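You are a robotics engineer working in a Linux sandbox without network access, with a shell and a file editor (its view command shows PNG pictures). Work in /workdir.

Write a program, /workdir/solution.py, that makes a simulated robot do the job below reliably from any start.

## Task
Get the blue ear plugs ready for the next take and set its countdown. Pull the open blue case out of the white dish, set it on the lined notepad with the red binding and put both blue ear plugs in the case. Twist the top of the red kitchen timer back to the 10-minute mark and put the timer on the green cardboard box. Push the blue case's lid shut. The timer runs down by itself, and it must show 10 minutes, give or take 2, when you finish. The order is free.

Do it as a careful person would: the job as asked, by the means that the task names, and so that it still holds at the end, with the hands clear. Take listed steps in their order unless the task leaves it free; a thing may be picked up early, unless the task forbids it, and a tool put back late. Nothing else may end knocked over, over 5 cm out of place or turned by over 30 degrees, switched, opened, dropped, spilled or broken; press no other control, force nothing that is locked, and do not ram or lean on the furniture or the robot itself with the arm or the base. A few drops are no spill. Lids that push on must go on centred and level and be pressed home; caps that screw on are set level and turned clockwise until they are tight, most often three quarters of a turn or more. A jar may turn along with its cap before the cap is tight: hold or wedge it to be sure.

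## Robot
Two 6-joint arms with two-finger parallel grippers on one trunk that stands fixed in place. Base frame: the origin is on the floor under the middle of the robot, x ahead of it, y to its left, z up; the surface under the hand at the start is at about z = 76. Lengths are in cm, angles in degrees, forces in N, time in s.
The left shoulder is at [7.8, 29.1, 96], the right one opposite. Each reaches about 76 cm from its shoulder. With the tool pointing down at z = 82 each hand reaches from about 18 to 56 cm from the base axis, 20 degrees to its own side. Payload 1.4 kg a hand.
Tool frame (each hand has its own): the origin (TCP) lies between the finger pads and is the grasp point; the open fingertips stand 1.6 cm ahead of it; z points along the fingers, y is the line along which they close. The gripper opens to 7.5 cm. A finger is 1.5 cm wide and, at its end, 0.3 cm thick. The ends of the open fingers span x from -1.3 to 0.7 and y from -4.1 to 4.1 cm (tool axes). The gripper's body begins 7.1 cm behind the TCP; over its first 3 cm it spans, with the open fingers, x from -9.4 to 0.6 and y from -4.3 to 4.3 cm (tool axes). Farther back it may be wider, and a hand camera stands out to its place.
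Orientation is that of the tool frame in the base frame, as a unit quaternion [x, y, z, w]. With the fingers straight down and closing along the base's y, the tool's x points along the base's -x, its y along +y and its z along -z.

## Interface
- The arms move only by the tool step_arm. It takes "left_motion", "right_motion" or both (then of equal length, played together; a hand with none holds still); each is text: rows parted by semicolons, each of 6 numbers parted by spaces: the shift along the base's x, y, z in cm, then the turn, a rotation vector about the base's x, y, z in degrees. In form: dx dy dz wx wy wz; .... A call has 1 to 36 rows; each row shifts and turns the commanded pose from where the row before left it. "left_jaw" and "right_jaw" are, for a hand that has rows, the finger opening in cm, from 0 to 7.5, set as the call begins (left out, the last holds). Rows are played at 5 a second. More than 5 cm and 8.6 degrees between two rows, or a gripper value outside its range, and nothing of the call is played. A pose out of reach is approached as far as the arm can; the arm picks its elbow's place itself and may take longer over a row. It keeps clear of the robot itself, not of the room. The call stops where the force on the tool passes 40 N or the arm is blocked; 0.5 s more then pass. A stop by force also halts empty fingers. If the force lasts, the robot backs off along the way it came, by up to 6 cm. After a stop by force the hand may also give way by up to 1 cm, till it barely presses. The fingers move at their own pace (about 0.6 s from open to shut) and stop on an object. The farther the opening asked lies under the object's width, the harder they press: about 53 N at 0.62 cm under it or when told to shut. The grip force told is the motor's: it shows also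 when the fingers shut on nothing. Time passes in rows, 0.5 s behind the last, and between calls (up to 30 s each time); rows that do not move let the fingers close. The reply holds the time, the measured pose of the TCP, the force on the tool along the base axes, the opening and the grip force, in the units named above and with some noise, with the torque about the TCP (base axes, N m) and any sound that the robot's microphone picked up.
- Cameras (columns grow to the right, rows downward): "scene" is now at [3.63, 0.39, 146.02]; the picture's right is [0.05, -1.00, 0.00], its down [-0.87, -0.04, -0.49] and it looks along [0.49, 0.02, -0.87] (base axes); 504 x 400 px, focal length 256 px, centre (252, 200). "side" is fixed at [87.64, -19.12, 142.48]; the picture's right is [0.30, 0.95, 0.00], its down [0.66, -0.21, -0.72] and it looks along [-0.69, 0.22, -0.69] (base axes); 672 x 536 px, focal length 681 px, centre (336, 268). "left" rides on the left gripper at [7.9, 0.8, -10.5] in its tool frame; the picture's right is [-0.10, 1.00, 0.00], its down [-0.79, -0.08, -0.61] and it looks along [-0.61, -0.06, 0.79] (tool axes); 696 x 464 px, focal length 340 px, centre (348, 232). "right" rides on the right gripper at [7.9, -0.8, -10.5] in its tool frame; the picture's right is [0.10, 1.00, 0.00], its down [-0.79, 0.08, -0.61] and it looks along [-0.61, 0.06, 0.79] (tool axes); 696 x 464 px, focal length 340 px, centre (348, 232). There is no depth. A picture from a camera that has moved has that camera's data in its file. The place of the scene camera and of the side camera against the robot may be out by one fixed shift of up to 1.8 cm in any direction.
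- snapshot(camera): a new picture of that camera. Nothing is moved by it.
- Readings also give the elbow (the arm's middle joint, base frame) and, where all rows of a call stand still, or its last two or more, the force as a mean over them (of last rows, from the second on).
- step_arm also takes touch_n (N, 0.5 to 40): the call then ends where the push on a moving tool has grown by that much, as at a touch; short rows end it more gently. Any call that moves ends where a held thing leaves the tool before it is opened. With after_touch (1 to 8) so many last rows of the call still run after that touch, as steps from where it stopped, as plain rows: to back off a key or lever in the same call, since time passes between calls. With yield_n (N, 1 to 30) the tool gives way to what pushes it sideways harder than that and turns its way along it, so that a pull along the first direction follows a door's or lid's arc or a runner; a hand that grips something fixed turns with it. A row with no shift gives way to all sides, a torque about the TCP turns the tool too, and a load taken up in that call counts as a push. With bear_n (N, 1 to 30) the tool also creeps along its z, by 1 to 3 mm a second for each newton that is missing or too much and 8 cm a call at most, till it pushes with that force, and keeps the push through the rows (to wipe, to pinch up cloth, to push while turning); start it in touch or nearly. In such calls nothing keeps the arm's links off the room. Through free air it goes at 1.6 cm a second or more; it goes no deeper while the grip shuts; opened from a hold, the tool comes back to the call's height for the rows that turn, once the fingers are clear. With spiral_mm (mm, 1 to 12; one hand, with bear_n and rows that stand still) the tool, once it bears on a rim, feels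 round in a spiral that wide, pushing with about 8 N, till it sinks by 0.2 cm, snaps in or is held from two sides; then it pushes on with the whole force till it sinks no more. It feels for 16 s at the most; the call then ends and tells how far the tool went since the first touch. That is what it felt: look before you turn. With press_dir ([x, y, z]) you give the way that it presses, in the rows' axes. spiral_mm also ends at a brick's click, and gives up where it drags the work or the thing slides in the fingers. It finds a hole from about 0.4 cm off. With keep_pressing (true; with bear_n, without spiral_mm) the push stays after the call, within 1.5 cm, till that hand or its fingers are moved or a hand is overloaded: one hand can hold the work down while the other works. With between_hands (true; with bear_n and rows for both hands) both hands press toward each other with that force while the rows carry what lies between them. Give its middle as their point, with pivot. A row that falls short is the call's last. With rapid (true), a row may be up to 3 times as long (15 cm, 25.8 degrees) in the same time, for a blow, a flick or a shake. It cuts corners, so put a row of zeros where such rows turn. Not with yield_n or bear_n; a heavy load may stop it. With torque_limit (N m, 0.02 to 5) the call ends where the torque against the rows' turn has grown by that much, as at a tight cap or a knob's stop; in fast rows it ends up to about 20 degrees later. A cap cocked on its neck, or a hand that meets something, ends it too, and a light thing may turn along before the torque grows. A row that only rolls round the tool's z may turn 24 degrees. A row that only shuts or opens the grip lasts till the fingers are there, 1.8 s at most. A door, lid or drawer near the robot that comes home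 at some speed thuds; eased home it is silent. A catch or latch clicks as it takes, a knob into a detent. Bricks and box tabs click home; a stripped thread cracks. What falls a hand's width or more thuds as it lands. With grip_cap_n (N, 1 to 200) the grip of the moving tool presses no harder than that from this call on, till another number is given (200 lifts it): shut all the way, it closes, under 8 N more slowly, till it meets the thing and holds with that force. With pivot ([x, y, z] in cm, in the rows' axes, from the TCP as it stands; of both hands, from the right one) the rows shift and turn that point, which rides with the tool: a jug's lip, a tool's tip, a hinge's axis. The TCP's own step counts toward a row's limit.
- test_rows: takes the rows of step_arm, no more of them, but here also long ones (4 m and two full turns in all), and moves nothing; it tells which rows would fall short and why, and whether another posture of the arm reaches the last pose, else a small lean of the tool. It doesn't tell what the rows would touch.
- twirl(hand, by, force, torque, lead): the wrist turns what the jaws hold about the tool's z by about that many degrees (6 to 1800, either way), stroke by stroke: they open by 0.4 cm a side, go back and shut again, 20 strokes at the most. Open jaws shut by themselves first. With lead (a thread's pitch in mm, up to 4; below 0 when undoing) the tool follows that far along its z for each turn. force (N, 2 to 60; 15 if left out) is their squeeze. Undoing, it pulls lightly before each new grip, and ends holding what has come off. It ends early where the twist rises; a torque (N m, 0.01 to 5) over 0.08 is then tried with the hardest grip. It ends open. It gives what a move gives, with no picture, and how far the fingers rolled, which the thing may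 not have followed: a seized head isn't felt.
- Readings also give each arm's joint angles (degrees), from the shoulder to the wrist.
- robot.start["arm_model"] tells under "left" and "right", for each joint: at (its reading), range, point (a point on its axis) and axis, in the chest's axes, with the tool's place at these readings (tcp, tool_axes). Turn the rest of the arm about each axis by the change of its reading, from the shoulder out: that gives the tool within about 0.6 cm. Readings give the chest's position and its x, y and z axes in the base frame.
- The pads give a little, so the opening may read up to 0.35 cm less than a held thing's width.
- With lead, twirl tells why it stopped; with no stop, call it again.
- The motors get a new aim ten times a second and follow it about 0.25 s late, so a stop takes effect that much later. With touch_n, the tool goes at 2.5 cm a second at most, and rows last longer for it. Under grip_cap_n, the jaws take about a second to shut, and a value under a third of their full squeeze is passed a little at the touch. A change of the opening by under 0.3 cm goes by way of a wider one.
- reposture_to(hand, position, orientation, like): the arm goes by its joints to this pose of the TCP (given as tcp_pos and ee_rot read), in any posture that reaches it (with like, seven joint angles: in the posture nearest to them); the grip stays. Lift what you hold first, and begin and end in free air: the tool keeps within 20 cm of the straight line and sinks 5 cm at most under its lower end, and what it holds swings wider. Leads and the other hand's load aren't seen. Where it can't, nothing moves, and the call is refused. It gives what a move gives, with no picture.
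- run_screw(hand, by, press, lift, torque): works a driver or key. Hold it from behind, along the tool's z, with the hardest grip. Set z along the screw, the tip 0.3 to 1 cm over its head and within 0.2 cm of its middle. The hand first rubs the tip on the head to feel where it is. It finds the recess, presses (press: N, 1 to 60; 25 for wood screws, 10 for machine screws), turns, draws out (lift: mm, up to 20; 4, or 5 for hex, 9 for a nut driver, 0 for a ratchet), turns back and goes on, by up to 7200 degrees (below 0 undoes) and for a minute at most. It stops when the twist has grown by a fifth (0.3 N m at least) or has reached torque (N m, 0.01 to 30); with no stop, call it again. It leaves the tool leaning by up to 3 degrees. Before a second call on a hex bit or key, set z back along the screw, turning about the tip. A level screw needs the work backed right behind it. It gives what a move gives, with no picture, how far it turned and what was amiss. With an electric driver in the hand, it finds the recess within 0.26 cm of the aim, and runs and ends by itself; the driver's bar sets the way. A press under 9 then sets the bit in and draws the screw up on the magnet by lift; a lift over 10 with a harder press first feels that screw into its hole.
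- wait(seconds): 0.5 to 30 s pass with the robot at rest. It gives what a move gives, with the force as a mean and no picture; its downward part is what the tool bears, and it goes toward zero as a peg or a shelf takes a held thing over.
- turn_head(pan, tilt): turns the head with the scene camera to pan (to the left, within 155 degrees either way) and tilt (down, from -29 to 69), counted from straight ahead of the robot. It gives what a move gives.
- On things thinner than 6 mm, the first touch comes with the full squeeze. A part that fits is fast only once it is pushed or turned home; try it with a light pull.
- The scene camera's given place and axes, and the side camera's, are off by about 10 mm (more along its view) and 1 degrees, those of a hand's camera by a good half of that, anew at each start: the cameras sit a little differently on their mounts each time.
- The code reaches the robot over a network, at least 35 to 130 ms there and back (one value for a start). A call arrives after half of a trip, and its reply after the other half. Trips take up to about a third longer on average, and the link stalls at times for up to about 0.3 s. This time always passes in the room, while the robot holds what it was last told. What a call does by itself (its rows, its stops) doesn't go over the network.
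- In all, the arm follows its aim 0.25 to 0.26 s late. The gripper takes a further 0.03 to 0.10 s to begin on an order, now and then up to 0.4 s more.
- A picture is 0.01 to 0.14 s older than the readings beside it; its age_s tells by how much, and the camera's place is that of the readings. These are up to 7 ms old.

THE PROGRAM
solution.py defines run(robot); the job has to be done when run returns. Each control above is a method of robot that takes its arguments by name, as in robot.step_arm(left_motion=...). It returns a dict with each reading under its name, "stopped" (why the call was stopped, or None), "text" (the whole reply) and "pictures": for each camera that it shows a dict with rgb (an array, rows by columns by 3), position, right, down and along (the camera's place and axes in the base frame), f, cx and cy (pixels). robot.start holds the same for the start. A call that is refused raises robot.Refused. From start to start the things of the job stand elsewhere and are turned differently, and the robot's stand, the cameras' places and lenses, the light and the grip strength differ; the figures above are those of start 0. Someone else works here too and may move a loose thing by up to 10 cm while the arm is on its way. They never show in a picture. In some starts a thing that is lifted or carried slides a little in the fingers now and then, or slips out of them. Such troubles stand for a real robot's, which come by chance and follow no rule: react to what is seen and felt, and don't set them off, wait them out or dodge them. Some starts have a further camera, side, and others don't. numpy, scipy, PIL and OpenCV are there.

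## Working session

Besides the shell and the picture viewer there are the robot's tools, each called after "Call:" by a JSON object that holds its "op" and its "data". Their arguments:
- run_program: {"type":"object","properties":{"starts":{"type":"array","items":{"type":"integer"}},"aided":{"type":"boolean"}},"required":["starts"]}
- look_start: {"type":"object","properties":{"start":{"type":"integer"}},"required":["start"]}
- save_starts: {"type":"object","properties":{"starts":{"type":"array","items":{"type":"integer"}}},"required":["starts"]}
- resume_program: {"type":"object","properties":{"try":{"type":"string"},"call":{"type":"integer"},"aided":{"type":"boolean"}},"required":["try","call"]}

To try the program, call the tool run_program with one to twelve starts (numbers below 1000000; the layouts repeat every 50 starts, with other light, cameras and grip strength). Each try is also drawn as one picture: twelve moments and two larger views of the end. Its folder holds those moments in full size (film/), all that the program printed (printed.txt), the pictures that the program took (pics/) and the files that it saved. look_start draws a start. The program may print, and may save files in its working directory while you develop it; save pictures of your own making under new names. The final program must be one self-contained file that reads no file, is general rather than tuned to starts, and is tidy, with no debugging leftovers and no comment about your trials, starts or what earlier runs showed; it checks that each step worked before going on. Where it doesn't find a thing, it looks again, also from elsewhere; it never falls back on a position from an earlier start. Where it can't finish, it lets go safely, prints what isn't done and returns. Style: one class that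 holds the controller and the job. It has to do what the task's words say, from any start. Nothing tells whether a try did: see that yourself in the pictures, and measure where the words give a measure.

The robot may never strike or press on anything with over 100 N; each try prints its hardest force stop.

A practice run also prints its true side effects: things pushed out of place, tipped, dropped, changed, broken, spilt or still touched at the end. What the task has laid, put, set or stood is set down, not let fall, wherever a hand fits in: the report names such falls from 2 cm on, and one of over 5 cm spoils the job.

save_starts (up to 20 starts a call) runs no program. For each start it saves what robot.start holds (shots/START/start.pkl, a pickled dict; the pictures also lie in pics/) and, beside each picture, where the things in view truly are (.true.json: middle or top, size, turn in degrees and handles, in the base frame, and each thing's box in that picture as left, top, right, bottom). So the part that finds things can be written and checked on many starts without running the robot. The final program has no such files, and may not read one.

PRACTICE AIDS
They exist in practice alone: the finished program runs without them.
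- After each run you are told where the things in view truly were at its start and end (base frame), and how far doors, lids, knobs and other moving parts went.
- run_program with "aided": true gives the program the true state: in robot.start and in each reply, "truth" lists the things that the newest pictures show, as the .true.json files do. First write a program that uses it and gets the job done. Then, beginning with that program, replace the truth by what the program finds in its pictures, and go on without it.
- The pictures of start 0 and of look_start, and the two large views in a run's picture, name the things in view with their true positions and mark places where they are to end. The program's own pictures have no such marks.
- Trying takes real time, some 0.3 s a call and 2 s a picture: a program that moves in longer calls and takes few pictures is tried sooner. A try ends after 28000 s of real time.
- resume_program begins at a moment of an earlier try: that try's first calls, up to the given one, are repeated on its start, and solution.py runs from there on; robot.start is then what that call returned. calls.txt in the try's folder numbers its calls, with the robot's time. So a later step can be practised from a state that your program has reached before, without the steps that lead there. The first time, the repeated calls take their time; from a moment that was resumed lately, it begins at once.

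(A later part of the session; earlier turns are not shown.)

```bash
cd /workdir; cat src/a_geo.py src/b_vis.py
```

```text
"""Pack the blue ear plugs into their case on the notepad and set the kitchen timer.

Lengths are in cm and angles in degrees. Things are found by their colour and
located by fitting their outlines. Every picture also refines, in one Kalman
filter, how the arms and cameras truly lie against their readings.
"""
from collections import Counter
from itertools import product
from types import SimpleNamespace

import cv2
import numpy as np
from scipy.ndimage import gaussian_filter1d, map_coordinates
from scipy.spatial import ConvexHull
from scipy.spatial.transform import Rotation

HANDS = ('left', 'right')
TABLE = 76.0
UP = np.array([0.0, 0.0, 1.0])
WIDE = 7.5
TIP = 1.6
FINGERTIP = np.array([-0.16, 0.0, TIP])

PAD_HEIGHT, BOX_HEIGHT, DISH_FLOOR = 0.68, 2.6, 0.8
CASE_RADIUS, CASE_HEIGHT, LID_TOP = 1.91, 1.61, 2.08
TIMER_RADIUS, TIMER_HEIGHT = 3.11, 6.3


# ---------------------------------------------------------------- geometry

def turn(vector):
    """Rotation matrix of a rotation vector."""
    return cv2.Rodrigues(np.radians(np.asarray(vector, float)))[0]


def turn_between(first, second):
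    """Rotation vector that takes one orientation to another."""
    return Rotation.from_matrix(second @ first.T).as_rotvec(degrees=True)


def heading(yaw):
    return np.array([np.cos(np.radians(yaw)), np.sin(np.radians(yaw)), 0.0])


def yaw_of(vector):
    return np.degrees(np.arctan2(vector[1], vector[0]))


def wrap(angle, period=360.0):
    return (angle + period / 2) % period - period / 2


def apart(first, second):
    """Distance between two places, seen from above."""
    return np.hypot(first[0] - second[0], first[1] - second[1])


def tool_axes(yaw, lean=0.0, roll=0.0):
    """Fingers down, the camera looking along yaw, the fingertips tipped forward by lean and sideways by roll."""
    return turn(UP * yaw) @ turn([roll, 0, 0]) @ turn([0, -lean, 0]) @ np.diag([-1.0, 1.0, -1.0])


def tool_at(spot, axes, point=FINGERTIP):
    """The tool pose that puts a point of the tool on a spot."""
    return spot - axes @ point, axes


def raised(pose, height):
    return pose[0] + height * UP, pose[1]


def hover(pose, height):
    """A tool pose drawn back to this height, half upward and half along the fingers."""
    way = UP - pose[1][:, 2]
    return pose[0] + way * height / way[2], pose[1]


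def block(xs, ys, zs):
    return np.array([[x, y, z] for x in xs for y in ys for z in zs], float)


def lathe(profile, sides=36):
    """Corners of a round body with these (radius, height) pairs."""
    ring = np.array([heading(a) for a in np.arange(sides) * 360 / sides])
    return np.vstack([radius * ring + height * UP for radius, height in profile])


def solid(corners):
    """The planes that bound a convex body."""
    return np.unique(ConvexHull(corners).equations.round(4), axis=0)


def clearance(planes, points):
    return (points @ planes[:, :3].T + planes[:, 3]).max(1).min()


def cheapest(options, cost, surcharge, limit=np.inf):
    """The option with the least cost plus surcharge, and that sum. Surcharges are reckoned only where needed."""
    best = None
    for option in sorted(options, key=lambda option: cost(*option)):
        if cost(*option) >= limit:
            break
        total = cost(*option) + surcharge(*option)
        if total < limit:
            best, limit = option, total
    return best, limit


def robust_fit(misfit, first, mean, information, scales, weight=1.0):
    """Gauss-Newton with a prior and a narrowing Cauchy loss: the values and their information."""
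    values = np.array(first, float)
    for scale in scales:
        errors = misfit(values)
        slopes = np.array([misfit(values + step) - errors for step in np.eye(len(values)) * 2e-3]) / 2e-3
        weighted = slopes * weight / (scale ** 2 + errors ** 2)
        total = information + weighted @ slopes.T
        values -= np.linalg.solve(total, information @ (values - mean) + weighted @ errors)
    return values, total


# ---------------------------------------------------------------- arms

JOINTS = [0, 1, 3, 4, 5, 6]
MID_POSTURE = np.array([30.0, 40.0, 75.0, 60.0, 90.0, 0.0])
# An arm's errors: joint offsets, joint gains, shift and tilt of its foot, and the joints' present play.
PLAY = np.array([0.15, 0.15, 0.15, 0.2, 0.2, 0.2])
ARM_SPREAD = np.r_[[1.5] * 6, [0.7, 1.5, 1.5, 1.5, 1.0, 0.3], [0.9] * 3, [0.7] * 2, PLAY]


def forward(arm, joints, errors=None):
    """Tool place and axes, and the joints' points and axes; with errors, where they truly are."""
    axes, shift = np.eye(3), np.zeros(3)
    if errors is not None:
        joints = joints + errors[:6] + errors[6:12] * (joints - MID_POSTURE) / 100 + errors[17:]
        axes = turn([errors[15], errors[16], 0.0])
        shift = arm.points[0] - axes @ arm.points[0] + errors[12:15]
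    points, directions = [], []
    for axis, point, angle in zip(arm.axes, arm.points, joints - arm.at):
        points.append(axes @ point + shift)
        directions.append(axes @ axis)
        axes = axes @ turn(axis * angle)
        shift = points[-1] - axes @ point
    return axes @ arm.tcp + shift, axes @ arm.tool, np.array(points), np.array(directions)


def inverse(arm, place, axes, near=MID_POSTURE, errors=None):
    """Joint angles for a tool pose, heedless of their ranges; None if the arm is too short."""
    joints = np.array(near, float)
    for _ in range(30):
        at, at_axes, points, directions = forward(arm, joints, errors)
        miss = np.r_[place - at, 20 * np.radians(turn_between(at_axes, axes))]
        if np.linalg.norm(miss) < 0.005:
            return joints
        slopes = np.vstack([np.cross(directions, at - points).T, 20 * directions.T])
        step = np.degrees(np.linalg.solve(slopes.T @ slopes + 0.05 * np.eye(6), slopes.T @ miss))
        joints += step * min(1.0, 25 / np.abs(step).max())
    return None


def leeway(arm, joints):
    """How far the joints are from the ends of their ranges and the elbow from being stretched."""
    return min((joints - arm.ranges[:, 0]).min() - 1.5, (arm.ranges[:, 1] - joints).min() - 1.5, (joints[2] - 22) / 3)


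def gripper_parts(gap):
    """The fingers and the gripper's body as convex pieces in the tool frame."""
    sections = [block([0.52, -0.85], [0, 0.3], [TIP]), block([0.6, -4.6], [0, 0.75], [-1.2]),
                block([0.6, -9.4], [0, 2.4], [-4.8]), block([0.6, -9.4], [0, 2.5], [-7.1])]
    parts = [(np.vstack(pair) + [0, gap / 2, 0]) * [1, side, 1]
             for side in (1, -1) for pair in zip(sections, sections[1:])]
    return parts + [block([0.6, -9.4], [-4.6, 4.6], [-6.2, -10.5])]


def gripper_points(gap):
    """Points all over the fingers, the gripper's body and its camera."""
    blends = [np.linspace([1, 0], [0, 1], count) for count in (6, 4, 2)]
    filled = [np.einsum('ia,jb,kc,abcd->ijkd', *blends, part.reshape(2, 2, 2, 3)).reshape(-1, 3)
              for part in gripper_parts(gap)]
    return np.vstack(filled + [lathe([(1.4, 2.6), (2.7, 1.3), (3.0, -0.5)], 10) + [7.9, 0.0, -10.5]])


# ---------------------------------------------------------------- shapes
# A thing's pose is x, y, z, yaw and a bend: the case's lid angle or a plug's tilt.

CASE_BODY = [lathe([(1.86, 0.0), (CASE_RADIUS, 0.15), (CASE_RADIUS, CASE_HEIGHT)]),
             block([1.8, 2.33], [-0.62, 0.62], [1.42, 1.8])]
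HINGE = np.array([2.08, 0.0, CASE_HEIGHT])
LID = [lathe([(1.89, 1.54), (1.89, 1.98), (1.79, LID_TOP)]), block([-1.9, -2.32], [-0.44, 0.44], [1.51, 1.86])]
PLUG = [lathe(profile, 14)[:, [2, 0, 1]] for profile in (
    [(0.13, 1.28), (0.32, 1.08), (0.45, 0.83), (0.49, 0.6)], [(0.24, 0.6), (0.47, 0.28), (0.59, -0.09)],
    [(0.27, -0.09), (0.29, -1.27)])]
PLUG_SPOTS = block(np.linspace(-1, 1, 9), [0], [0.56])
BINDING = block([-5.35, 5.35], [6.22, 7.45], [0.72])
SHEET = block([-5.25, 5.25], [-7.4, 6.22], [PAD_HEIGHT])
BOX = block([-3.0, 3.0], [-4.5, 4.5], [0.0, BOX_HEIGHT])
PAGE_SPOTS = block(np.linspace(-4, 4, 5), [4.5, 3.0, 1.0], [PAD_HEIGHT])
BOX_SPOTS = block(np.linspace(-2.6, 2.6, 4), np.linspace(-4.1, 4.1, 6), [0.4, 2.2])
DISH = lathe([(2.4, 0.0), (5.55, 2.25)])
TIMER_CAP = lathe([(TIMER_RADIUS, 5.21), (TIMER_RADIUS, 5.32), (2.82, 5.92), (2.03, TIMER_HEIGHT)])
TIMER_BODY = lathe([(TIMER_RADIUS, height) for height in (0.0, 2.0, 4.0, TIMER_HEIGHT)], 20)
TABLE_TOP = np.array([[0.0, 0.0, 1.0, -TABLE]])
ROBOT_BODY = [solid(block([-15, 16.7], [-45, 45], [70, 86.2]))] + [
    solid(lathe([(6.7, 80), (6.7, 100)], 12) + [6, y, 0]) for y in (30, -30)]


def case_parts(lid_angle):
    swing = turn([0, lid_angle, 0])
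    return CASE_BODY + [(part - HINGE) @ swing.T + HINGE for part in LID]


def plug_parts(tilt):
    tip = turn([0, -tilt, 0])
    return [part @ tip.T + 0.56 * UP for part in PLUG]


def kind(colour, parts, yaws=(0,), bends=(0.0,), bend_spread=0.01, bulk=None):
    """A kind of thing: parts are those that show its colour, bulk is all that takes up room."""
    return SimpleNamespace(colour=colour, parts=parts, yaws=yaws, bends=bends, bend_spread=bend_spread, bulk=bulk)


KINDS = {
    'box': kind('green', lambda _: [BOX], range(0, 180, 15)),
    'timer': kind('red', lambda _: [TIMER_CAP], bulk=[TIMER_BODY]),
    'dish': kind('white', lambda _: [DISH]),
    'case': kind('blue', case_parts, range(0, 360, 20), range(120, -1, -15), 8.0),
    'notepad': kind('red', lambda _: [BINDING], range(0, 360, 15), bulk=[np.vstack([BINDING, SHEET, SHEET - UP])]),
    'plug': kind('blue', plug_parts, range(0, 360, 20), (-4.0,), 8.0),
}


def placed(parts, pose):
    spin = turn(UP * pose[3])
    return [part @ spin.T + pose[:3] for part in parts]


def shape(name, pose):
    return placed(KINDS[name].parts(pose[4]), pose)


def bulk(name, pose):
    return placed(KINDS[name].bulk, pose) if KINDS[name].bulk else shape(name, pose)


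def within(pose, spot):
    """A spot in the frame of a thing."""
    return (spot[:3] - pose[:3]) @ turn(UP * pose[3])


def on_lid(case, angle, point):
    """Where a point of the shut lid is when the lid stands at this angle."""
    return placed([HINGE + turn([0, angle, 0]) @ (point - HINGE)], case)[0]


# ---------------------------------------------------------------- pictures

CONTRAST = {'blue': [-1, 0, 1], 'red': [1, -1, 0], 'green': [-1, 1, 0], 'white': [0, 0, 1]}


def open_picture(picture):
    """A picture with its camera and its colour masks."""
    rgb = cv2.GaussianBlur(picture['rgb'].astype(np.float32), (0, 0), 0.7)
    hue, saturation, value = np.moveaxis(cv2.cvtColor(rgb, cv2.COLOR_RGB2HSV), -1, 0)
    masks = {'blue': (hue > 195) & (hue < 250) & (saturation > 0.33) & (value * saturation > 14),
             'red': ((hue < 15) | (hue > 340)) & (saturation > 0.42) & (value > 35),
             'green': (hue > 115) & (hue < 180) & (saturation > 0.25) & (value > 18),
             'white': (saturation < 0.24) & (value > min(1.4 * np.median(value[:200]), 200))}
    axes = Rotation.from_matrix(np.array([picture['right'], picture['down'], picture['along']]).T)
    return SimpleNamespace(rgb=rgb, masks=masks, hidden=np.zeros(hue.shape, np.uint8), blobs={}, variants=[],
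                           place=np.array(picture['position'], float), axes=axes.as_matrix(),
                           focal=picture['f'], centre=np.array([picture['cx'], picture['cy']]) - 0.5)


def project(view, points):
    seen = (points - view.place) @ view.axes
    return view.focal * seen[..., :2] / np.maximum(seen[..., 2:], 0.5) + view.centre


def on_level(view, pixel, height):
    """Where the ray of a pixel meets this height."""
    ray = view.axes @ np.r_[(pixel - view.centre) / view.focal, 1.0]
    return view.place + ray * (height - view.place[2]) / min(ray[2], -1e-3)


def sample(image, pixels):
    return map_coordinates(image, [pixels[..., 1], pixels[..., 0]], output=float, order=1, mode='nearest')


def in_sight(view, pixels):
    """Which pixels lie in the picture and aren't covered by the robot."""
    inside = (pixels > 3).all(-1) & (pixels < np.array(view.hidden.shape[::-1]) - 4).all(-1)
    return inside & (sample(view.hidden, pixels) < 0.5)


def paint(view, image, parts):
    for part in parts:
        if ((part - view.place) @ view.axes[:, 2]).max() > 1:
            cv2.fillConvexPoly(image, cv2.convexHull(np.round(project(view, part)).astype(np.int32)), 1)
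    return image


def make_blob(edge, area, middle):
    return SimpleNamespace(area=area, middle=middle, length=len(edge), whole=edge, edge=edge[::len(edge) // 130 + 1])


def blobs(view, colour):
    """Patches of a colour, each with its area, its middle and the sharp points of its edge."""
    if colour not in view.blobs:
        mask = cv2.morphologyEx(view.masks[colour].astype(np.uint8), cv2.MORPH_CLOSE, np.ones((3, 3), np.uint8))
        contrast = view.rgb @ np.float32(CONTRAST[colour])
        steps = np.arange(-3.5, 3.6, 0.25)
        view.blobs[colour] = []
        for contour in cv2.findContours(mask, cv2.RETR_EXTERNAL, cv2.CHAIN_APPROX_NONE)[0]:
            moments = cv2.moments(contour)
            if moments['m00'] < 2:
                continue
            line = gaussian_filter1d(contour[:, 0].astype(float), 1.2, axis=0, mode='wrap')
            outward = (np.roll(line, -1, 0) - np.roll(line, 1, 0))[:, ::-1] * [-1, 1]
            outward /= np.linalg.norm(outward, axis=1, keepdims=True) + 1e-9
            profile = sample(contrast, line[:, None] + outward[:, None] * steps[:, None])
            fall = -4 * gaussian_filter1d(profile, 2, axis=1, order=1, mode='nearest')
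            offset = steps[fall.argmax(1)]
            edge = line + outward * offset[:, None]
            edge = edge[(abs(offset) < 3) & (fall.max(1) > 3) & in_sight(view, edge)]
            middle = np.array([moments['m10'], moments['m01']]) / moments['m00']
            view.blobs[colour].append(make_blob(edge, moments['m00'] + len(line) / 2, middle))
    return view.blobs[colour]


def outside(pixels, corners):
    """Signed distance of points from the convex hull of some corners."""
    hull = corners[cv2.convexHull(corners.astype(np.float32), returnPoints=False)[:, 0]]
    normals = (np.concatenate([hull[1:], hull[:1]]) - hull)[:, ::-1] * [1, -1]
    normals /= np.hypot(*normals.T)[:, None] + 1e-12
    return (pixels @ normals.T - (normals * hull).sum(1)).max(1)


def off_outline(view, pixels, parts):
    return np.min([outside(pixels, project(view, part)) for part in parts], axis=0)


def silhouette(view, parts):
    """Area, middle and girth of the hull of a shape in the picture."""
    hull = cv2.convexHull(project(view, np.vstack(parts)).astype(np.float32))
    moments = cv2.moments(hull)
    area = max(moments['m00'], 1e-6)
    return area, np.array([moments['m10'], moments['m01']]) / area, cv2.arcLength(hull, True)


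def fit_blob(view, name, blob, level, known=None):
    """The pose in which a thing that stands at this level explains a blob best, or None."""
    model = KINDS[name]
    bend = model.bends[0] if known is None else known[4]
    middle = np.vstack(model.parts(bend)).mean(0)
    spot = on_level(view, blob.middle, level + middle[2])
    guesses = [np.r_[spot - turn(UP * yaw) @ middle, yaw, bend] for yaw in model.yaws]
    if not (5 < spot[0] < 85 and abs(spot[1]) < 55):
        guesses = []
    if name == 'notepad':
        guesses = [pose for pose in guesses if colour_share(view, 'white', PAGE_SPOTS, pose) > 0.5]
    tracked = known is not None and off_outline(view, blob.middle[None], shape(name, known))[0] < 15
    if tracked:
        guesses += [np.r_[known[:4], other] for other in model.bends if abs(other - bend) > 8] + [known]
    if blob.length < 7 or not guesses or not 0.15 < blob.area / silhouette(view, shape(name, guesses[-1]))[0] < 1.7:
        return None

    def misfit(pose):
        return off_outline(view, blob.edge, shape(name, pose))

    guesses.sort(key=lambda pose: np.mean(abs(misfit(pose))))
    guesses = guesses[:3] + [known] * int(tracked) if model.colour == 'blue' else guesses[:1]
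    seen = (guesses[0][:3] - view.place) @ view.axes
    slack = np.linalg.norm([0.25] + [(place + axes @ seen - guesses[0][:3])[2] for place, axes in view.variants])
    information = np.diag(np.array([5, 5, slack, 60, model.bend_spread]) ** -2.0)
    fits = [robust_fit(misfit, pose, np.r_[pose[:2], level, pose[3:]], information, (6, 4, 2.5, 1.5, 1, 1),
                       20 / len(blob.edge))[0] for pose in guesses]
    pose = min(fits, key=lambda fit: np.mean(np.minimum(abs(misfit(fit)), 3)) + abs(fit[4] - bend) / 600)
    girth = silhouette(view, shape(name, pose))[2]
    share = np.mean(abs(misfit(pose)) < 1.2 + girth / 400)
    fit = SimpleNamespace(name=name, pose=pose, blob=blob, cover=share * blob.length / girth, moved=False)
    fit.share = share  #DEV
    return fit if share > 0.62 and fit.cover > 0.35 and abs(pose[2] - level) < 1 + 3 * slack else None


def colour_share(view, colour, spots, pose):
    """The share of some spots of a thing, as far as they are in sight, that show a colour."""
    pixels = project(view, placed([spots], pose)[0])
    pixels = pixels[in_sight(view, pixels)]
    return sample(view.masks[colour], pixels).mean() if len(pixels) > 3 else 0.0


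def paper_edge(view, pose):
    """Points of white edges that lie near the outline of the notepad's page."""
    edge = np.vstack([np.zeros((0, 2))] + [blob.edge for blob in blobs(view, 'white') if blob.area > 200])
    sheet = placed([SHEET], pose)
    return edge[abs(off_outline(view, edge, sheet)) < 2 + silhouette(view, sheet)[2] / 70]


def sighting(view, name, level, known=None):
    """The best fit of a thing in a picture, or None. Where it was, it is also found if its blob is split or merged."""
    patches = blobs(view, KINDS[name].colour)
    fits = [fit_blob(view, name, blob, level, known) for blob in patches]
    if patches and known is not None and not any(fits):
        parts, edge = shape(name, known), np.vstack([blob.whole for blob in patches])
        area, middle, girth = silhouette(view, parts)
        near = edge[abs(off_outline(view, edge, parts)) < girth / 35]
        if len(near) > 100:
            fit = fit_blob(view, name, make_blob(near, area, middle), level, known)
            return fit if fit and fit.cover > 0.5 else None
    return max(filter(None, fits), key=lambda fit: fit.cover, default=None)


def blue_specks(view):
    """Places on the table that show as small blue dots, the clearest first."""
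    blue = view.rgb @ np.float32(CONTRAST['blue']) / (view.rgb.mean(2) + 20)
    peak = cv2.morphologyEx(cv2.GaussianBlur(blue, (0, 0), 0.8), cv2.MORPH_TOPHAT, np.ones((9, 9), np.uint8))
    tops = (peak == cv2.dilate(peak, np.ones((11, 11), np.uint8))) & (peak > 0.26) & (blue > 0.12) & (view.hidden == 0)
    spots = [on_level(view, pixel[::-1], TABLE + 0.6) for pixel in np.argwhere(tops)[np.argsort(-peak[tops])]]
    return [spot - 0.6 * UP for spot in spots if 15 < spot[0] < 65 and abs(spot[1]) < 42]


def edge_directions(image, faint):
    """The direction of the slope at each pixel, with and without its sign; it counts less where it is faint."""
    slope = np.dot(np.dstack(np.gradient(image)), [1, 1j])
    strength, angle = abs(slope) / (abs(slope) + faint), np.angle(slope)
    return strength * np.array([np.cos(angle), np.sin(angle), np.cos(2 * angle), np.sin(2 * angle)])


def plugs_in_case(view, case):
    """Where plugs lie in the open case, in its own frame. Blue on blue, they show only by their edges."""
    steps = np.arange(-60, 61) / 20
    grid = block(steps, steps, [0.68])
    radius = np.hypot(*np.meshgrid(steps, steps))
    pixels = project(view, placed([grid], case)[0])
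    inside = (radius < 2) & (off_outline(view, pixels, placed(CASE_BODY, case)) < -3).reshape(radius.shape)
    red, blue = (sample(view.rgb[..., channel], pixels).reshape(radius.shape) for channel in (0, 2))
    edges = inside * edge_directions(np.log(red + 0.1 * np.median(blue[radius < 1]) + 1), 0.15)
    yaws, shadows, patterns, found = range(0, 360, 9), [], [], []
    for yaw in yaws:
        shadow = np.zeros((65, 65), np.uint8)
        for part in shape('plug', np.array([0, 0, 0, yaw, 0])):
            cv2.fillConvexPoly(shadow, cv2.convexHull(np.int32(part[:, 1::-1] * 320 + 512)), 255, cv2.LINE_AA, 4)
        pattern = edge_directions(cv2.GaussianBlur(shadow / 255, (0, 0), 0.6), 10)
        patterns.append(pattern / np.hypot(*pattern[:2]).sum())
        shadows.append(cv2.dilate(shadow, np.ones((7, 7), np.uint8)))
    for _ in range(2):
        match = (radius < 1.25) * [sum(map(cv2.filter2D, edges, [-1] * 4, pattern)) for pattern in patterns]
        best, row, column = np.unravel_index(match.argmax(), match.shape)
        view.match = getattr(view, 'match', []) + [round(match.max(), 2)]  #DEV
        if match.max() > 0.33:
            found.append(np.array([steps[row], steps[column], 0.0, yaws[best]]))
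            edges[:, row - 32:row + 33, column - 32:column + 33] *= shadows[best] < 128
    return found


def locate_camera(view, gap):
    """Where a hand camera truly sits in the tool frame, from the outline of the open fingers."""
    corners = np.array([[0.615, 1.97, -4.2], [0.593, 0.746, -1.22], [0.506, 0.306, TIP],
                        [0.506, 0.035, TIP], [-0.845, 0.035, TIP], [-3.65, 0.035, -2.5]]) + [0, gap / 2, 0]
    stretches = [(a + (b - a) * k, b - a) for a, b, count in zip(corners, corners[1:], (16, 10, 2, 6, 20))
                 for k in (np.arange(count) + 0.5) / count * 0.8 + 0.1]
    points, along = np.array(stretches).transpose(1, 0, 2)
    points, along = np.vstack([points, points * [1, -1, 1]]), np.vstack([along, along * [-1, 1, -1]])
    outward = (project(view, points + 0.01 * along) - project(view, points))[:, ::-1] * [-1, 1]
    outward /= np.linalg.norm(outward, axis=1, keepdims=True)
    seen = (points - view.place) @ view.axes

    def pixels(shift, spin=np.eye(3)):
        moved = (seen - shift) @ spin
        return view.focal * moved[..., :2] / moved[..., 2:] + view.centre

    grey = view.rgb[..., :2].mean(2)
    slope = np.dstack(np.gradient(cv2.GaussianBlur(np.log(np.minimum(grey, 130) + 10), (0, 0), 2.5))[::-1])
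    shifts = block(np.arange(-1.6, 1.61, 0.1), np.arange(-1.6, 1.61, 0.1), np.arange(-3.6, 3.61, 0.3))
    spots = np.clip(np.round(pixels(shifts[:, None])).astype(int), 0, np.array(grey.shape[::-1]) - 1)
    scores = np.clip((slope[spots[..., 1], spots[..., 0]] * outward).sum(2), -0.06, 0.06).mean(1)
    mount = np.r_[shifts[scores.argmax()], 0, 0, 0]
    for reach in (6, 3, 2):
        steps = np.arange(-reach, reach + 0.01, 0.125)
        guess = pixels(mount[:3], turn(mount[3:]))
        profile = sample(grey, guess[:, None] + outward[:, None] * steps[:, None])
        rise = 8 * gaussian_filter1d(profile, 5, axis=1, order=1, mode='nearest')
        edge = guess + outward * steps[rise.argmax(1)][:, None]
        mount = robust_fit(lambda m: ((pixels(m[:3], turn(m[3:])) - edge) * outward).sum(1), mount, np.zeros(6),
                           np.diag([0.1] * 3 + [5.0] * 3), (2, 1, 0.5, 0.5), rise.max(1) > 1.5)[0]
    return view.place + view.axes @ mount[:3], view.axes @ turn(mount[3:])


# ---------------------------------------------------------------- the timer's scale

STROKES = ['16 36 45 41 30 10 01 05 16', '05 26 20 00 40', '05 16 36 45 44 01 00 40',
           '05 16 36 45 44 23 42 41 30 10 01', '30 36 02 42', '46 06 03 14 34 43 41 30 10 01']
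SCALE_YAWS, SCALE_HEIGHTS = np.arange(0, 360, 0.5), np.arange(3.82, 5.16, 0.025)


def printed_scale():
    """The ink of the dial's band, unrolled: a tick for each minute and a number for each ten."""
    ink = np.zeros((4 * len(SCALE_HEIGHTS), 4 * len(SCALE_YAWS)), np.float32)

    def stroke(points, width):
        pixels = (np.array(points) - [-30, SCALE_HEIGHTS[0]]) * [8, 160] + 1.5
        cv2.polylines(ink, [np.round(pixels).astype(np.int32)], False, 1.0, width)

    for minute in range(-5, 56):
        stroke([(6 * minute, 3.7), (6 * minute, 4.3 if minute % 5 else 4.45)], 4 if minute % 5 else 6)
    for minute in range(0, 60, 10):
        for place, digit in enumerate(str(minute)):
            left = 6 * minute + 7.6 * (place - len(str(minute)) / 2) + 1.2
            stroke([(left + 1.3 * int(x), 4.6 + 0.075 * int(y)) for x, y in STROKES[int(digit)].split()], 10)
    ink = cv2.resize(ink, None, fx=0.25, fy=0.25, interpolation=cv2.INTER_AREA)
    return cv2.GaussianBlur(np.roll(ink, -60, axis=1), (0, 0), 1.7)


def read_dial(view, pose):
    """The yaw of the index mark, the minutes that it is past a number, and how well each of the six fits."""
    outward = np.array([heading(yaw) for yaw in SCALE_YAWS])
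    sight = (view.place - pose[:3] - TIMER_RADIUS * outward) * [1, 1, 0]
    facing = (sight * outward).sum(1) / np.linalg.norm(sight, axis=1)

    def unrolled(heights):
        pixels = project(view, pose[:3] + (TIMER_RADIUS + 0.02) * outward + heights[:, None, None] * UP)
        return sample(view.rgb[..., 0], pixels), sample(view.rgb[..., 1], pixels), in_sight(view, pixels).all(0)

    red, green, seen = unrolled(np.linspace(2.7, 3.3, 7))
    redness = np.median((red - green) / (red + 20), axis=0)
    ridge = gaussian_filter1d(redness, 2, mode='wrap') - np.maximum(np.roll(redness, 14), np.roll(redness, -14))
    ridge *= seen & (facing > 0.15)
    reading = SimpleNamespace(mark=SCALE_YAWS[ridge.argmax()] if ridge.max() > 0.13 else None, past=None)
    if reading.mark is None or facing[ridge.argmax()] < 0.45:
        return reading

    band, _, seen = unrolled(SCALE_HEIGHTS)
    weight = np.clip(2 * facing - 0.5, 0, 1) * seen
    paper = cv2.blur(cv2.morphologyEx(band, cv2.MORPH_CLOSE, np.ones((1, 37), np.uint8)), (9, 1))
    dark, ink = 1 - band / (paper + 1), printed_scale()
    wavy_dark = (dark - (dark @ weight)[:, None] / weight.sum()) * weight
    wavy_ink = ink - ink.mean(1, keepdims=True)
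    match = np.fft.irfft(np.fft.rfft(wavy_dark) * np.fft.rfft(wavy_ink).conj()).sum(0)
    match /= np.sqrt((wavy_dark ** 2).sum() * (wavy_ink ** 2).sum() * weight.mean())
    reading.q = match.max()  #DEV
    if match.max() < 0.5:
        return reading

    reading.past = (reading.mark - SCALE_YAWS[match.argmax()]) / 6 % 10
    reading.tens = np.zeros(6)
    for ahead in (-1, 0, 1, 2):
        column = int(round(2 * (reading.mark - 6 * reading.past + 60 * ahead))) % len(SCALE_YAWS)
        patch = np.roll(dark, 20 - column, axis=1)[26:, :41].astype(np.float32)
        for tens in range(6):
            number = np.roll(ink, 16 - 120 * (tens + ahead), axis=1)[30:51, :33]
            likeness = cv2.matchTemplate(patch, number, cv2.TM_CCOEFF_NORMED).max()
            reading.tens[tens] += weight[column] * max(likeness, 0) ** 2
    return reading
```

```bash
cd /workdir; cat src/c_ctl.py; cat src/z_dev.py; cat dev/mk.sh
```

```text
# ---------------------------------------------------------------- the controller and the job

PARKED = np.array([-33.0, -10.0, 105.0, 69.0, 90.0, -65.0])
SURVEYING = np.array([29.0, 6.0, 95.0, 60.0, 97.0, 20.0])
FRICTION = np.array([0.15, 0.66, 0.28, 0.2, 0.16, 0.25])
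STIFFNESS = np.array([115.0, 115.0, 115.0, 30.0, 20.0, 20.0])
CREEP = np.array([0.15, 0.13, 0.25, 0.3, 0.15, 0.12])
SCENE_SPREAD = np.array([1.2, 1.2, 1.8, 0.8, 0.8, 0.8])
# Where the left hand searches from (x, y, yaw, lean); the right one mirrors it.
LOOKOUTS = [(24, 16, -30, 0), (24, 22, 25, 0), (38, 14, -15, 10), (24, 16, -85, 0)]
PLUG_JAW = 2.6
MOST_TRIES = 9


class EarPlugJob:
    """Drives the robot through the job. A step that can't be finished raises RuntimeError."""

    def __init__(self, robot):
        self.robot = robot
        self.reply = robot.start
        self.arms = {hand: self.describe_arm(hand) for hand in HANDS}
        spreads = dict(left=ARM_SPREAD, right=ARM_SPREAD, scene=SCENE_SPREAD, **{name: np.ones(6) for name in KINDS})
        ends = np.cumsum([len(spread) for spread in spreads.values()])
        self.slots = {name: np.arange(end - len(spreads[name]), end) for name, end in zip(spreads, ends)}
        self.state = np.zeros(ends[-1])
        self.doubt = np.diag(np.concatenate(list(spreads.values())) ** 2)
        self.levels = {name: TABLE for name in KINDS} | {'case': TABLE + DISH_FLOOR}
        self.known = set()
        self.fresh = set()
        self.load = None
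        self.loose_plugs = []
        self.packed_plugs = []
        self.plugs_laid = self.plugs_in = 0
        self.latched = False
        self.ringing_time = self.mark = None
        self.dial_read = False

    def describe_arm(self, hand):
        model = self.reply['arm_model'][hand]
        chest = np.array(self.reply['chest position'])
        at, ranges, points, axes = (np.array(model[key], float)[JOINTS] for key in ('at', 'range', 'point', 'axis'))
        arm = SimpleNamespace(at=at, ranges=ranges, points=points + chest, tcp=model['tcp'] + chest,
                              axes=axes / np.linalg.norm(axes, axis=1, keepdims=True),
                              tool=Rotation.from_matrix(np.transpose(model['tool_axes'])).as_matrix())
        arm.joints = arm.aim = self.joints(hand, arm)
        arm.sag, arm.jaw, arm.barred = np.zeros(6), None, []
        return arm

    # ------------------------------------------------------------ moving

    def reading(self, hand):
        return np.array(self.reply[hand + '_tcp_pos']), Rotation.from_quat(self.reply[hand + '_ee_rot']).as_matrix()

    def joints(self, hand, arm):
        """The joint angles, made finer by the reading of the tool's pose."""
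        return inverse(arm, *self.reading(hand), np.array(self.reply[hand + '_joint angles'])[JOINTS])

    def gap(self, hand):
        return self.reply[hand + '_finger_gap']

    def errors(self, hand):
        return self.state[self.slots[hand]]

    def tool(self, hand):
        """Where the tool truly is: its place and its axes."""
        return forward(self.arms[hand], self.arms[hand].joints, self.errors(hand))[:2]

    def posture(self, hand, place, axes):
        """Joint angles that truly bring the tool to a pose, or None if it is out of reach."""
        joints = inverse(self.arms[hand], place, axes, errors=self.errors(hand))
        return None if joints is None or leeway(self.arms[hand], wrap(joints)) < 0 else wrap(joints)

    def take(self, reply):
        """Keep a reply's readings. The play of a joint that has moved is no longer known."""
        self.reply = reply
        for hand, arm in self.arms.items():
            before, arm.joints = arm.joints, self.joints(hand, arm)
            kept = np.ones(len(self.state))
            play = self.slots[hand][-6:]
            kept[play] = np.exp(-np.sqrt(abs(arm.joints - before) / 40))
            self.state *= kept
            self.doubt *= np.outer(kept, kept)
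            self.doubt[play, play] += (1 - kept[play] ** 2) * PLAY ** 2

    def drive(self, routes, jaw=None, pace=4.5, rest=0, **options):
        """Lead the hands through lists of joint angles in one call; True if they went all the way."""
        paths = {}
        for hand, route in routes.items():
            arm = self.arms[hand]
            path = [arm.aim]
            for joints in route:
                poses = [forward(arm, between)[:2] for between in np.linspace(path[-1], joints, 9)]
                rows = max(max(np.linalg.norm(b[0] - a[0]) / pace, np.linalg.norm(turn_between(a[1], b[1])) / 8)
                           for a, b in zip(poses, poses[1:]))
                path.extend(np.linspace(path[-1], joints, int(8 * rows) + 2)[1:])
            paths[hand] = path
        length = max(max(map(len, paths.values())) + rest, 2)
        paths = {hand: path + path[-1:] * (length - len(path)) for hand, path in paths.items()}
        return all(self.play({hand: path[first:first + 37] for hand, path in paths.items()}, jaw, options)
                   for first in range(0, length - 1, 36))

    def play(self, paths, jaw, options):
        call = dict(options)
        for hand, path in paths.items():
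            poses = [forward(self.arms[hand], joints)[:2] for joints in path]
            rows = [np.r_[b[0] - a[0], turn_between(a[1], b[1])] for a, b in zip(poses, poses[1:])]
            call[hand + '_motion'] = '; '.join(' '.join(f'{value:.4f}' for value in row) for row in rows)
            if jaw not in (None, self.arms[hand].jaw):
                call[hand + '_jaw'] = self.arms[hand].jaw = float(jaw)
                call.setdefault('grip_cap_n', 200)
        self.take(self.robot.step_arm(**call))
        whole = not self.reply['stopped'] and 'out of reach' not in self.reply['text']
        for hand, path in paths.items():
            self.arms[hand].aim = path[-1] if whole else self.aim_after_stop(hand, path)
        return whole

    def aim_after_stop(self, hand, path):
        arm = self.arms[hand]
        line = np.vstack([np.linspace(a, b, 12) for a, b in zip(path, path[1:])])
        place, axes = self.reading(hand)
        poses = [forward(arm, joints)[:2] for joints in line]
        misses = [np.hypot(np.linalg.norm(p - place), np.linalg.norm(turn_between(a, axes)) / 8) for p, a in poses]
        return line[np.argmin(misses)] if min(misses) < 1.0 else arm.joints

    def route(self, hand, poses):
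        route = [self.posture(hand, *pose) for pose in poses]
        if any(joints is None for joints in route):
            raise self.blocked(hand, poses[-1], 'it cannot reach that far')
        return route

    def blocked(self, hand, pose, reason):
        """Keep later plans away from a pose that the hand did not get to."""
        self.arms[hand].barred.append(pose)
        return RuntimeError(f'the {hand} hand did not get there: {reason}')

    def go(self, hand, *poses, push=0.0, **options):
        """Move the tool through poses, aiming past them by what friction, sag and a push downward hold back."""
        arm, route = self.arms[hand], self.route(hand, poses)
        route[-1] += arm.sag + FRICTION * np.tanh((route[-1] - ([arm.joints] + route)[-2]) / CREEP)
        for joints in route:
            place, _, points, directions = forward(arm, joints)
            joints -= push * np.cross(directions, place - points)[:, 2] / STIFFNESS
        if not self.drive({hand: np.clip(route, *(arm.ranges + [0.5, -0.5]).T)}, **options):
            raise self.blocked(hand, self.tool(hand), self.reply['stopped'] or 'it fell short')

    def withdraw(self, hand, height):
        """Draw the fingers back from a thing, as far as the arm can."""
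        poses = [hover(self.tool(hand), share * height) for share in (0.25, 0.5, 0.75, 1.0)]
        self.go(hand, *[pose for pose in poses if self.posture(hand, *pose) is not None] or poses, pace=2)

    def settle(self, hand, pose, tolerance=0.12, tries=4):
        """Close in on a nearby pose."""
        arm, (place, axes) = self.arms[hand], pose
        for _ in range(tries):
            self.go(hand, (place, axes), pace=1.0)
            now, now_axes = self.tool(hand)
            say('      settle', now - place)  #DEV
            if np.linalg.norm(now - place) > 1.0:
                raise self.blocked(hand, pose, 'something is in its way')
            arm.sag = np.clip(arm.sag + 0.2 * (self.posture(hand, place, axes) - arm.joints), -0.6, 0.6)
            if (abs(now - place) < tolerance).all():
                break
            axes = turn(0.3 * turn_between(now_axes, axes)) @ now_axes

    def grip(self, hand, jaw, force=200):
        """Work the fingers, with the arm aimed at where it is so that it doesn't creep on; gives their gap."""
        self.drive({hand: [self.arms[hand].joints + self.arms[hand].sag]})
        self.drive({hand: []}, jaw, grip_cap_n=force)
        return self.gap(hand)

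    # ------------------------------------------------------------ seeing

    def pose(self, name):
        return self.state[self.slots[name][:5]]

    def calibrate_camera(self, hand):
        """Find how a hand's camera sits against its fingers, which have to be open."""
        view = open_picture(self.robot.snapshot(camera=hand)['pictures'][hand])
        place, axes = self.reading(hand)
        view.place, view.axes = (view.place - place) @ axes, axes.T @ view.axes
        self.arms[hand].mount = locate_camera(view, self.gap(hand))

    def camera_pose(self, view, errors):
        if view.camera == 'scene':
            return view.told[0] + errors[:3], turn(errors[3:]) @ view.told[1]
        arm = self.arms[view.camera]
        place, axes = forward(arm, view.joints, errors)[:2]
        return place + axes @ arm.mount[0], axes @ arm.mount[1]

    def put_camera(self, view):
        """Give a picture its camera's most likely pose, and the variants of it that span the doubt."""
        slot = self.slots[view.camera]
        steps = np.linalg.cholesky(self.doubt[np.ix_(slot, slot)]).T
        view.variants = [self.camera_pose(view, self.state[slot] + step) for step in steps]
        view.place, view.axes = self.camera_pose(view, self.state[slot])

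    def picture(self, camera, show_load=False):
        """A new picture, with the camera where it truly is and the robot with its load masked out."""
        view = open_picture(self.robot.snapshot(camera=camera)['pictures'][camera])
        view.camera, view.told = camera, (view.place, view.axes)
        view.joints = self.arms[camera].joints if camera in HANDS else None
        self.put_camera(view)
        ball = lathe([(2.5, -4.0), (4.6, 0.0), (2.5, 4.0)], 8)
        for hand, arm in self.arms.items():
            place, axes, points, _ = forward(arm, arm.joints, self.errors(hand))
            parts = gripper_parts(self.gap(hand))
            if hand != camera:
                paint(view, view.hidden, [np.vstack([ball + a, ball + b]) for a, b in zip(points, points[1:])
                                          if min((np.array([a, b]) - view.place) @ view.axes[:, 2]) > 5])
                parts.append(block([0, 10], [-2.5, 2.5], [-9.5, -13.5]))
            if self.load and self.load.hand == hand and not show_load:
                parts += self.load.parts
            paint(view, view.hidden, [part @ axes.T + place for part in parts])
        if camera in HANDS and view.place[0] < 16.5:
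            paint(view, view.hidden, [block([view.place[0], 17], view.place[1] + np.array([-12, 12]), [83])])
        view.hidden = cv2.dilate(view.hidden, np.ones((7, 7), np.uint8))
        return view

    def look(self, camera, needed=None):
        """Take a picture and learn from it. Where several things seem to have moved, it is the camera that is out."""
        view, slot = self.picture(camera), self.slots[camera]
        names = [name for name in KINDS if name not in ('plug', self.load and self.load.name)]
        before = self.state.copy(), self.doubt.copy(), self.known.copy()
        if self.study(view, names) > 1:
            self.state, self.doubt, self.known = before
            self.doubt[slot, slot] += (ARM_SPREAD if camera in HANDS else SCENE_SPREAD) ** 2 / 2
            self.put_camera(view)
            self.study(view, sorted(names, key=lambda name: name in view.found and not view.found[name].moved))
        self.fresh.update(view.found)
        self.note_plugs(view)
        if needed and needed not in view.found:
            raise RuntimeError(f'the {needed} is not to be seen where it was')
        return view

    def study(self, view, names):
        """Find things in a picture; gives how many have moved. A far view of the case is too vague to learn from."""
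        view.found = {}
        for name in names:
            fit = sighting(view, name, self.levels[name], self.pose(name) if name in self.known else None)
            if fit:
                view.found[name] = fit
                if name != 'case' or fit.blob.length > 130:
                    self.learn(view, fit)
                elif name not in self.known or apart(fit.pose, self.pose(name)) > 3:
                    self.renew(name, fit.pose, 0.3)
        return sum(fit.moved for fit in view.found.values())

    def note_plugs(self, view):
        """Add the loose plugs in a picture to those seen before. The scene camera only hints at where they lie."""
        def loose(pixel):
            return 'case' not in self.known or off_outline(view, pixel[None], shape('case', self.pose('case')))[0] > 2

        view.plugs, hints = [], []
        if view.camera == 'scene':
            hints = [np.r_[spot, 0, 0] for spot in blue_specks(view) if loose(project(view, spot))]
        else:
            fits = [fit_blob(view, 'plug', blob, self.ground(on_level(view, blob.middle, TABLE + 1)))
                    for blob in blobs(view, 'blue') if loose(blob.middle)]
            view.plugs = [fit.pose for fit in fits if fit and fit.pose[0] < 68]
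        others, self.loose_plugs = self.loose_plugs + hints, list(view.plugs)
        for other in others:
            if all(apart(other, plug) > 2.5 for plug in self.loose_plugs):
                self.loose_plugs.append(other)

    def ground(self, spot):
        """The height of what lies under a spot."""
        for name, half, height in (('box', (3, 4.5), BOX_HEIGHT), ('notepad', (5.3, 7.4), PAD_HEIGHT),
                                   ('dish', (3.5, 3.5), DISH_FLOOR)):
            if name in self.known and (abs(within(self.pose(name), spot)[:2]) < half).all():
                return TABLE + height
        return TABLE

    def renew(self, name, pose, height_spread=0.05):
        """Forget where a thing was and start again from this pose."""
        slot = self.slots[name]
        self.state[slot] = np.r_[pose[:2], self.levels[name], pose[3:], 0.0]
        self.doubt[slot, :] = self.doubt[:, slot] = 0.0
        self.doubt[slot, slot] = np.array([5, 5, height_spread, 60, 3 * KINDS[name].bend_spread, 0.4]) ** 2
        self.known.add(name)

    def learn(self, view, fit):
        """Kalman update from one outline. A thing that is too far from where it was has been moved."""
        slot = self.slots[fit.name]
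        both = np.r_[self.slots[view.camera], slot]
        paper = paper_edge(view, fit.pose) if fit.name == 'notepad' else np.zeros((0, 2))

        def misfit(values):
            view.place, view.axes = self.camera_pose(view, values[:-6])
            errors = off_outline(view, fit.blob.edge, shape(fit.name, values[-6:-1])) - values[-1]
            return np.r_[errors, off_outline(view, paper, placed([SHEET], values[-6:-1]))] if len(paper) else errors

        if fit.name not in self.known:
            self.renew(fit.name, fit.pose)
        self.state[slot[5]] = self.doubt[slot[5], :] = self.doubt[:, slot[5]] = 0.0
        self.doubt[slot, slot] += np.array([0.02, 0.02, 0.0, 0.3, KINDS[fit.name].bend_spread / 4, 0.4]) ** 2
        for _ in range(2):
            mean, information = self.state[both], np.linalg.inv(self.doubt[np.ix_(both, both)])
            first = np.r_[mean[:-6], fit.pose, 0.0]
            first[-3] = mean[-3] + wrap(first[-3] - mean[-3], 180 if fit.name == 'box' else 360)
            weight = min(fit.blob.length / 6, 15 if len(paper) == 0 else 25) / (len(fit.blob.edge) + len(paper))
            values, total = robust_fit(misfit, first, mean, information, (2, 1, 0.7, 0.7), weight)
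            fit.surprise = ((values - mean) @ information @ (values - mean) +
                            weight * np.log((0.5 + misfit(values) ** 2) / (0.5 + misfit(first) ** 2)).sum())
            self.trace(view, fit)  #DEV
            if fit.surprise < 25:
                break
            fit.moved = True
            self.renew(fit.name, fit.pose, 0.5)
        gain = self.doubt[:, both] @ information
        self.state += gain @ (values - mean)
        self.doubt += gain @ (np.linalg.inv(total) - self.doubt[np.ix_(both, both)]) @ gain.T
        self.put_camera(view)

    # ---- development helpers
    def trace(self, view, fit):
        DEV.cur.append('%s%s(%.0f)' % ('!' if fit.surprise > 25 else '', fit.name[:3], fit.surprise))

    def dev_release(self, hand, side, at_case, middle):
        v = self.picture(hand); v.tag = 'release'
        place, axes = self.tool(hand); S = turn(UP * (self.pose('case')[3] + 180 + at_case[0]))
        est = (place + axes @ middle - self.pose('case')[:3]) @ S
        if 'plugs' in DEV.T:
            c = np.array(DEV.T[TN['case']]['centre']) - 0.8 * UP
            t = min(DEV.T['plugs'], key=lambda t: apart(t['centre'], c))
            say('      RELEASE side', side, 'est', est, 'true', (t['centre'] - c) @ S, 'yaw', round(wrap(t['yaw'] - yaw_of(S[:, 0]))), 'tilt', t.get('tilt'))
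        true('plugs', 'case')


import pickle, time, builtins
np.set_printoptions(precision=2, suppress=True, linewidth=200)
DEV = SimpleNamespace(cur=[], log=[], moves=[], T={}, out=[], calls=[])
TN = {'notepad': 'test log pad', 'box': 'large ear plug box', 'timer': 'kitchen timer', 'dish': 'drying dish', 'case': 'ear plug case', 'lid': 'ear plug case lid', 'dial': 'dial'}


PAR = dict(z=1.8, side=0.5, open=1.3)


def print(*a):
    say('PRINT', *a); builtins.print(*a)


def say(*a):
    DEV.out.append(' '.join(str(x) for x in a))


def note(r):
    pl = [t for t in r.get('truth', []) if t['name'] == 'two-flange ear plug']
    pl = [t for t in pl if t['centre'][0] < 70]
    for t in r.get('truth', []):
        if t['centre'][0] < 74 or 'case' not in t['name']: DEV.T[t['name']] = t
    if pl: DEV.T['plugs'] = pl


def true(*names):
    o = []
    for n in names:
        for t in (DEV.T.get('plugs', []) if n == 'plugs' else [DEV.T[TN[n]]] if TN[n] in DEV.T else []):
            o.append('%s %s %s %s %s' % (n, t['centre'], t.get('yaw', ''), t.get('tilt', ''), t.get('now', '')))
    if o: say('      TRUE', ' | '.join(o))


class Tap:
    def __init__(s, robot): s._r = robot; s.start = robot.start; s.Refused = robot.Refused; note(robot.start); DEV.calls.append(('start', {}, robot.start))
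    def __getattr__(s, n):
        def f(**k):
            r = getattr(s._r, n)(**k); note(r)
            DEV.calls.append((n, k, {a: ({c: {x: y for x, y in p.items() if x != 'rgb'} for c, p in b.items()} if a == 'pictures' else b) for a, b in r.items()}))
            return r
        return f


class DevJob(EarPlugJob):
    def play(self, paths, jaw, options):
        before = {h: self.arms[h].joints for h in paths}
        ok = super().play(paths, jaw, options); r = self.reply
        extra = {k: v for k, v in r.items() if not (k.startswith(('left_', 'right_', 'chest', 'head', 'left joints', 'right joints')) or k in ('stopped', 'text', 'time', 'truth', 'pictures'))}
        for h in paths:
            a = self.arms[h]; DEV.moves.append((h, before[h], np.array(paths[h]), a.aim, a.joints, ok, r[h + '_force']))
            p, R = self.tool(h)
            say('#%d t=%.1f' % (len(DEV.calls) - 1, r['time']), h[0], p, 'y%.0f l%.0f' % (yaw_of(np.cross(R[:, 1], UP)), np.degrees(np.arcsin(-R[2, 0]))), 'e', self.reading(h)[0] - forward(a, a.aim)[0],
                'F', r[h + '_force'], 'gap', r[h + '_finger_gap'], r[h + '_grip_force'], (r['stopped'] or '')[:70], extra or '')
        return ok
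    def picture(self, camera, *a):
        v = super().picture(camera, *a); v.tool = self.tool(camera) if camera in HANDS else None; v.load = self.load; v.est = {n: self.pose(n) for n in self.known}; v.n = len(DEV.calls) - 1; v.truth = dict(DEV.T); DEV.log.append(v); v.gap = self.gap(camera) if camera in HANDS else 0
        if len(DEV.log) > 6: DEV.log[-7] = slim(DEV.log[-7])
        return v
    def look(self, camera, *a, **k):
        DEV.cur = []; t = time.process_time()
        try: super().look(camera, *a, **k)
        finally: v = DEV.log[-1]; v.est = {n: self.pose(n) for n in self.known}; say('   #%d look' % v.n, camera, ' '.join(DEV.cur), 'plugs', [p[:2].round(1) for p in v.plugs], '%.1fs' % (time.process_time() - t))
        return v
    def tell(self, *names):
        say('      EST', ' | '.join('%s %s' % (n, self.pose(n)) for n in names))


def slim(v):
    return SimpleNamespace(**{k: x for k, x in vars(v).items() if k not in ('rgb', 'masks', 'hidden', 'blobs')})


def run(robot):
    job = DevJob(Tap(robot))
    try:
        job.run()
    except BaseException:
        import traceback; say(traceback.format_exc()); raise
    finally:
        open('out.txt', 'w').write('\n'.join(DEV.out) + '\n')
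        pickle.dump(dict(views=[slim(v) for v in DEV.log], moves=DEV.moves, state=job.state, arms=job.arms, slots=job.slots, calls=DEV.calls), open('log.pkl', 'wb'))


#!/bin/bash
cd /workdir; cat src/a_geo.py src/b_vis.py src/c_ctl.py $(ls src/d_*.py 2>/dev/null) src/z_dev.py "$@" > solution.py; python3 -m py_compile solution.py && echo built
```

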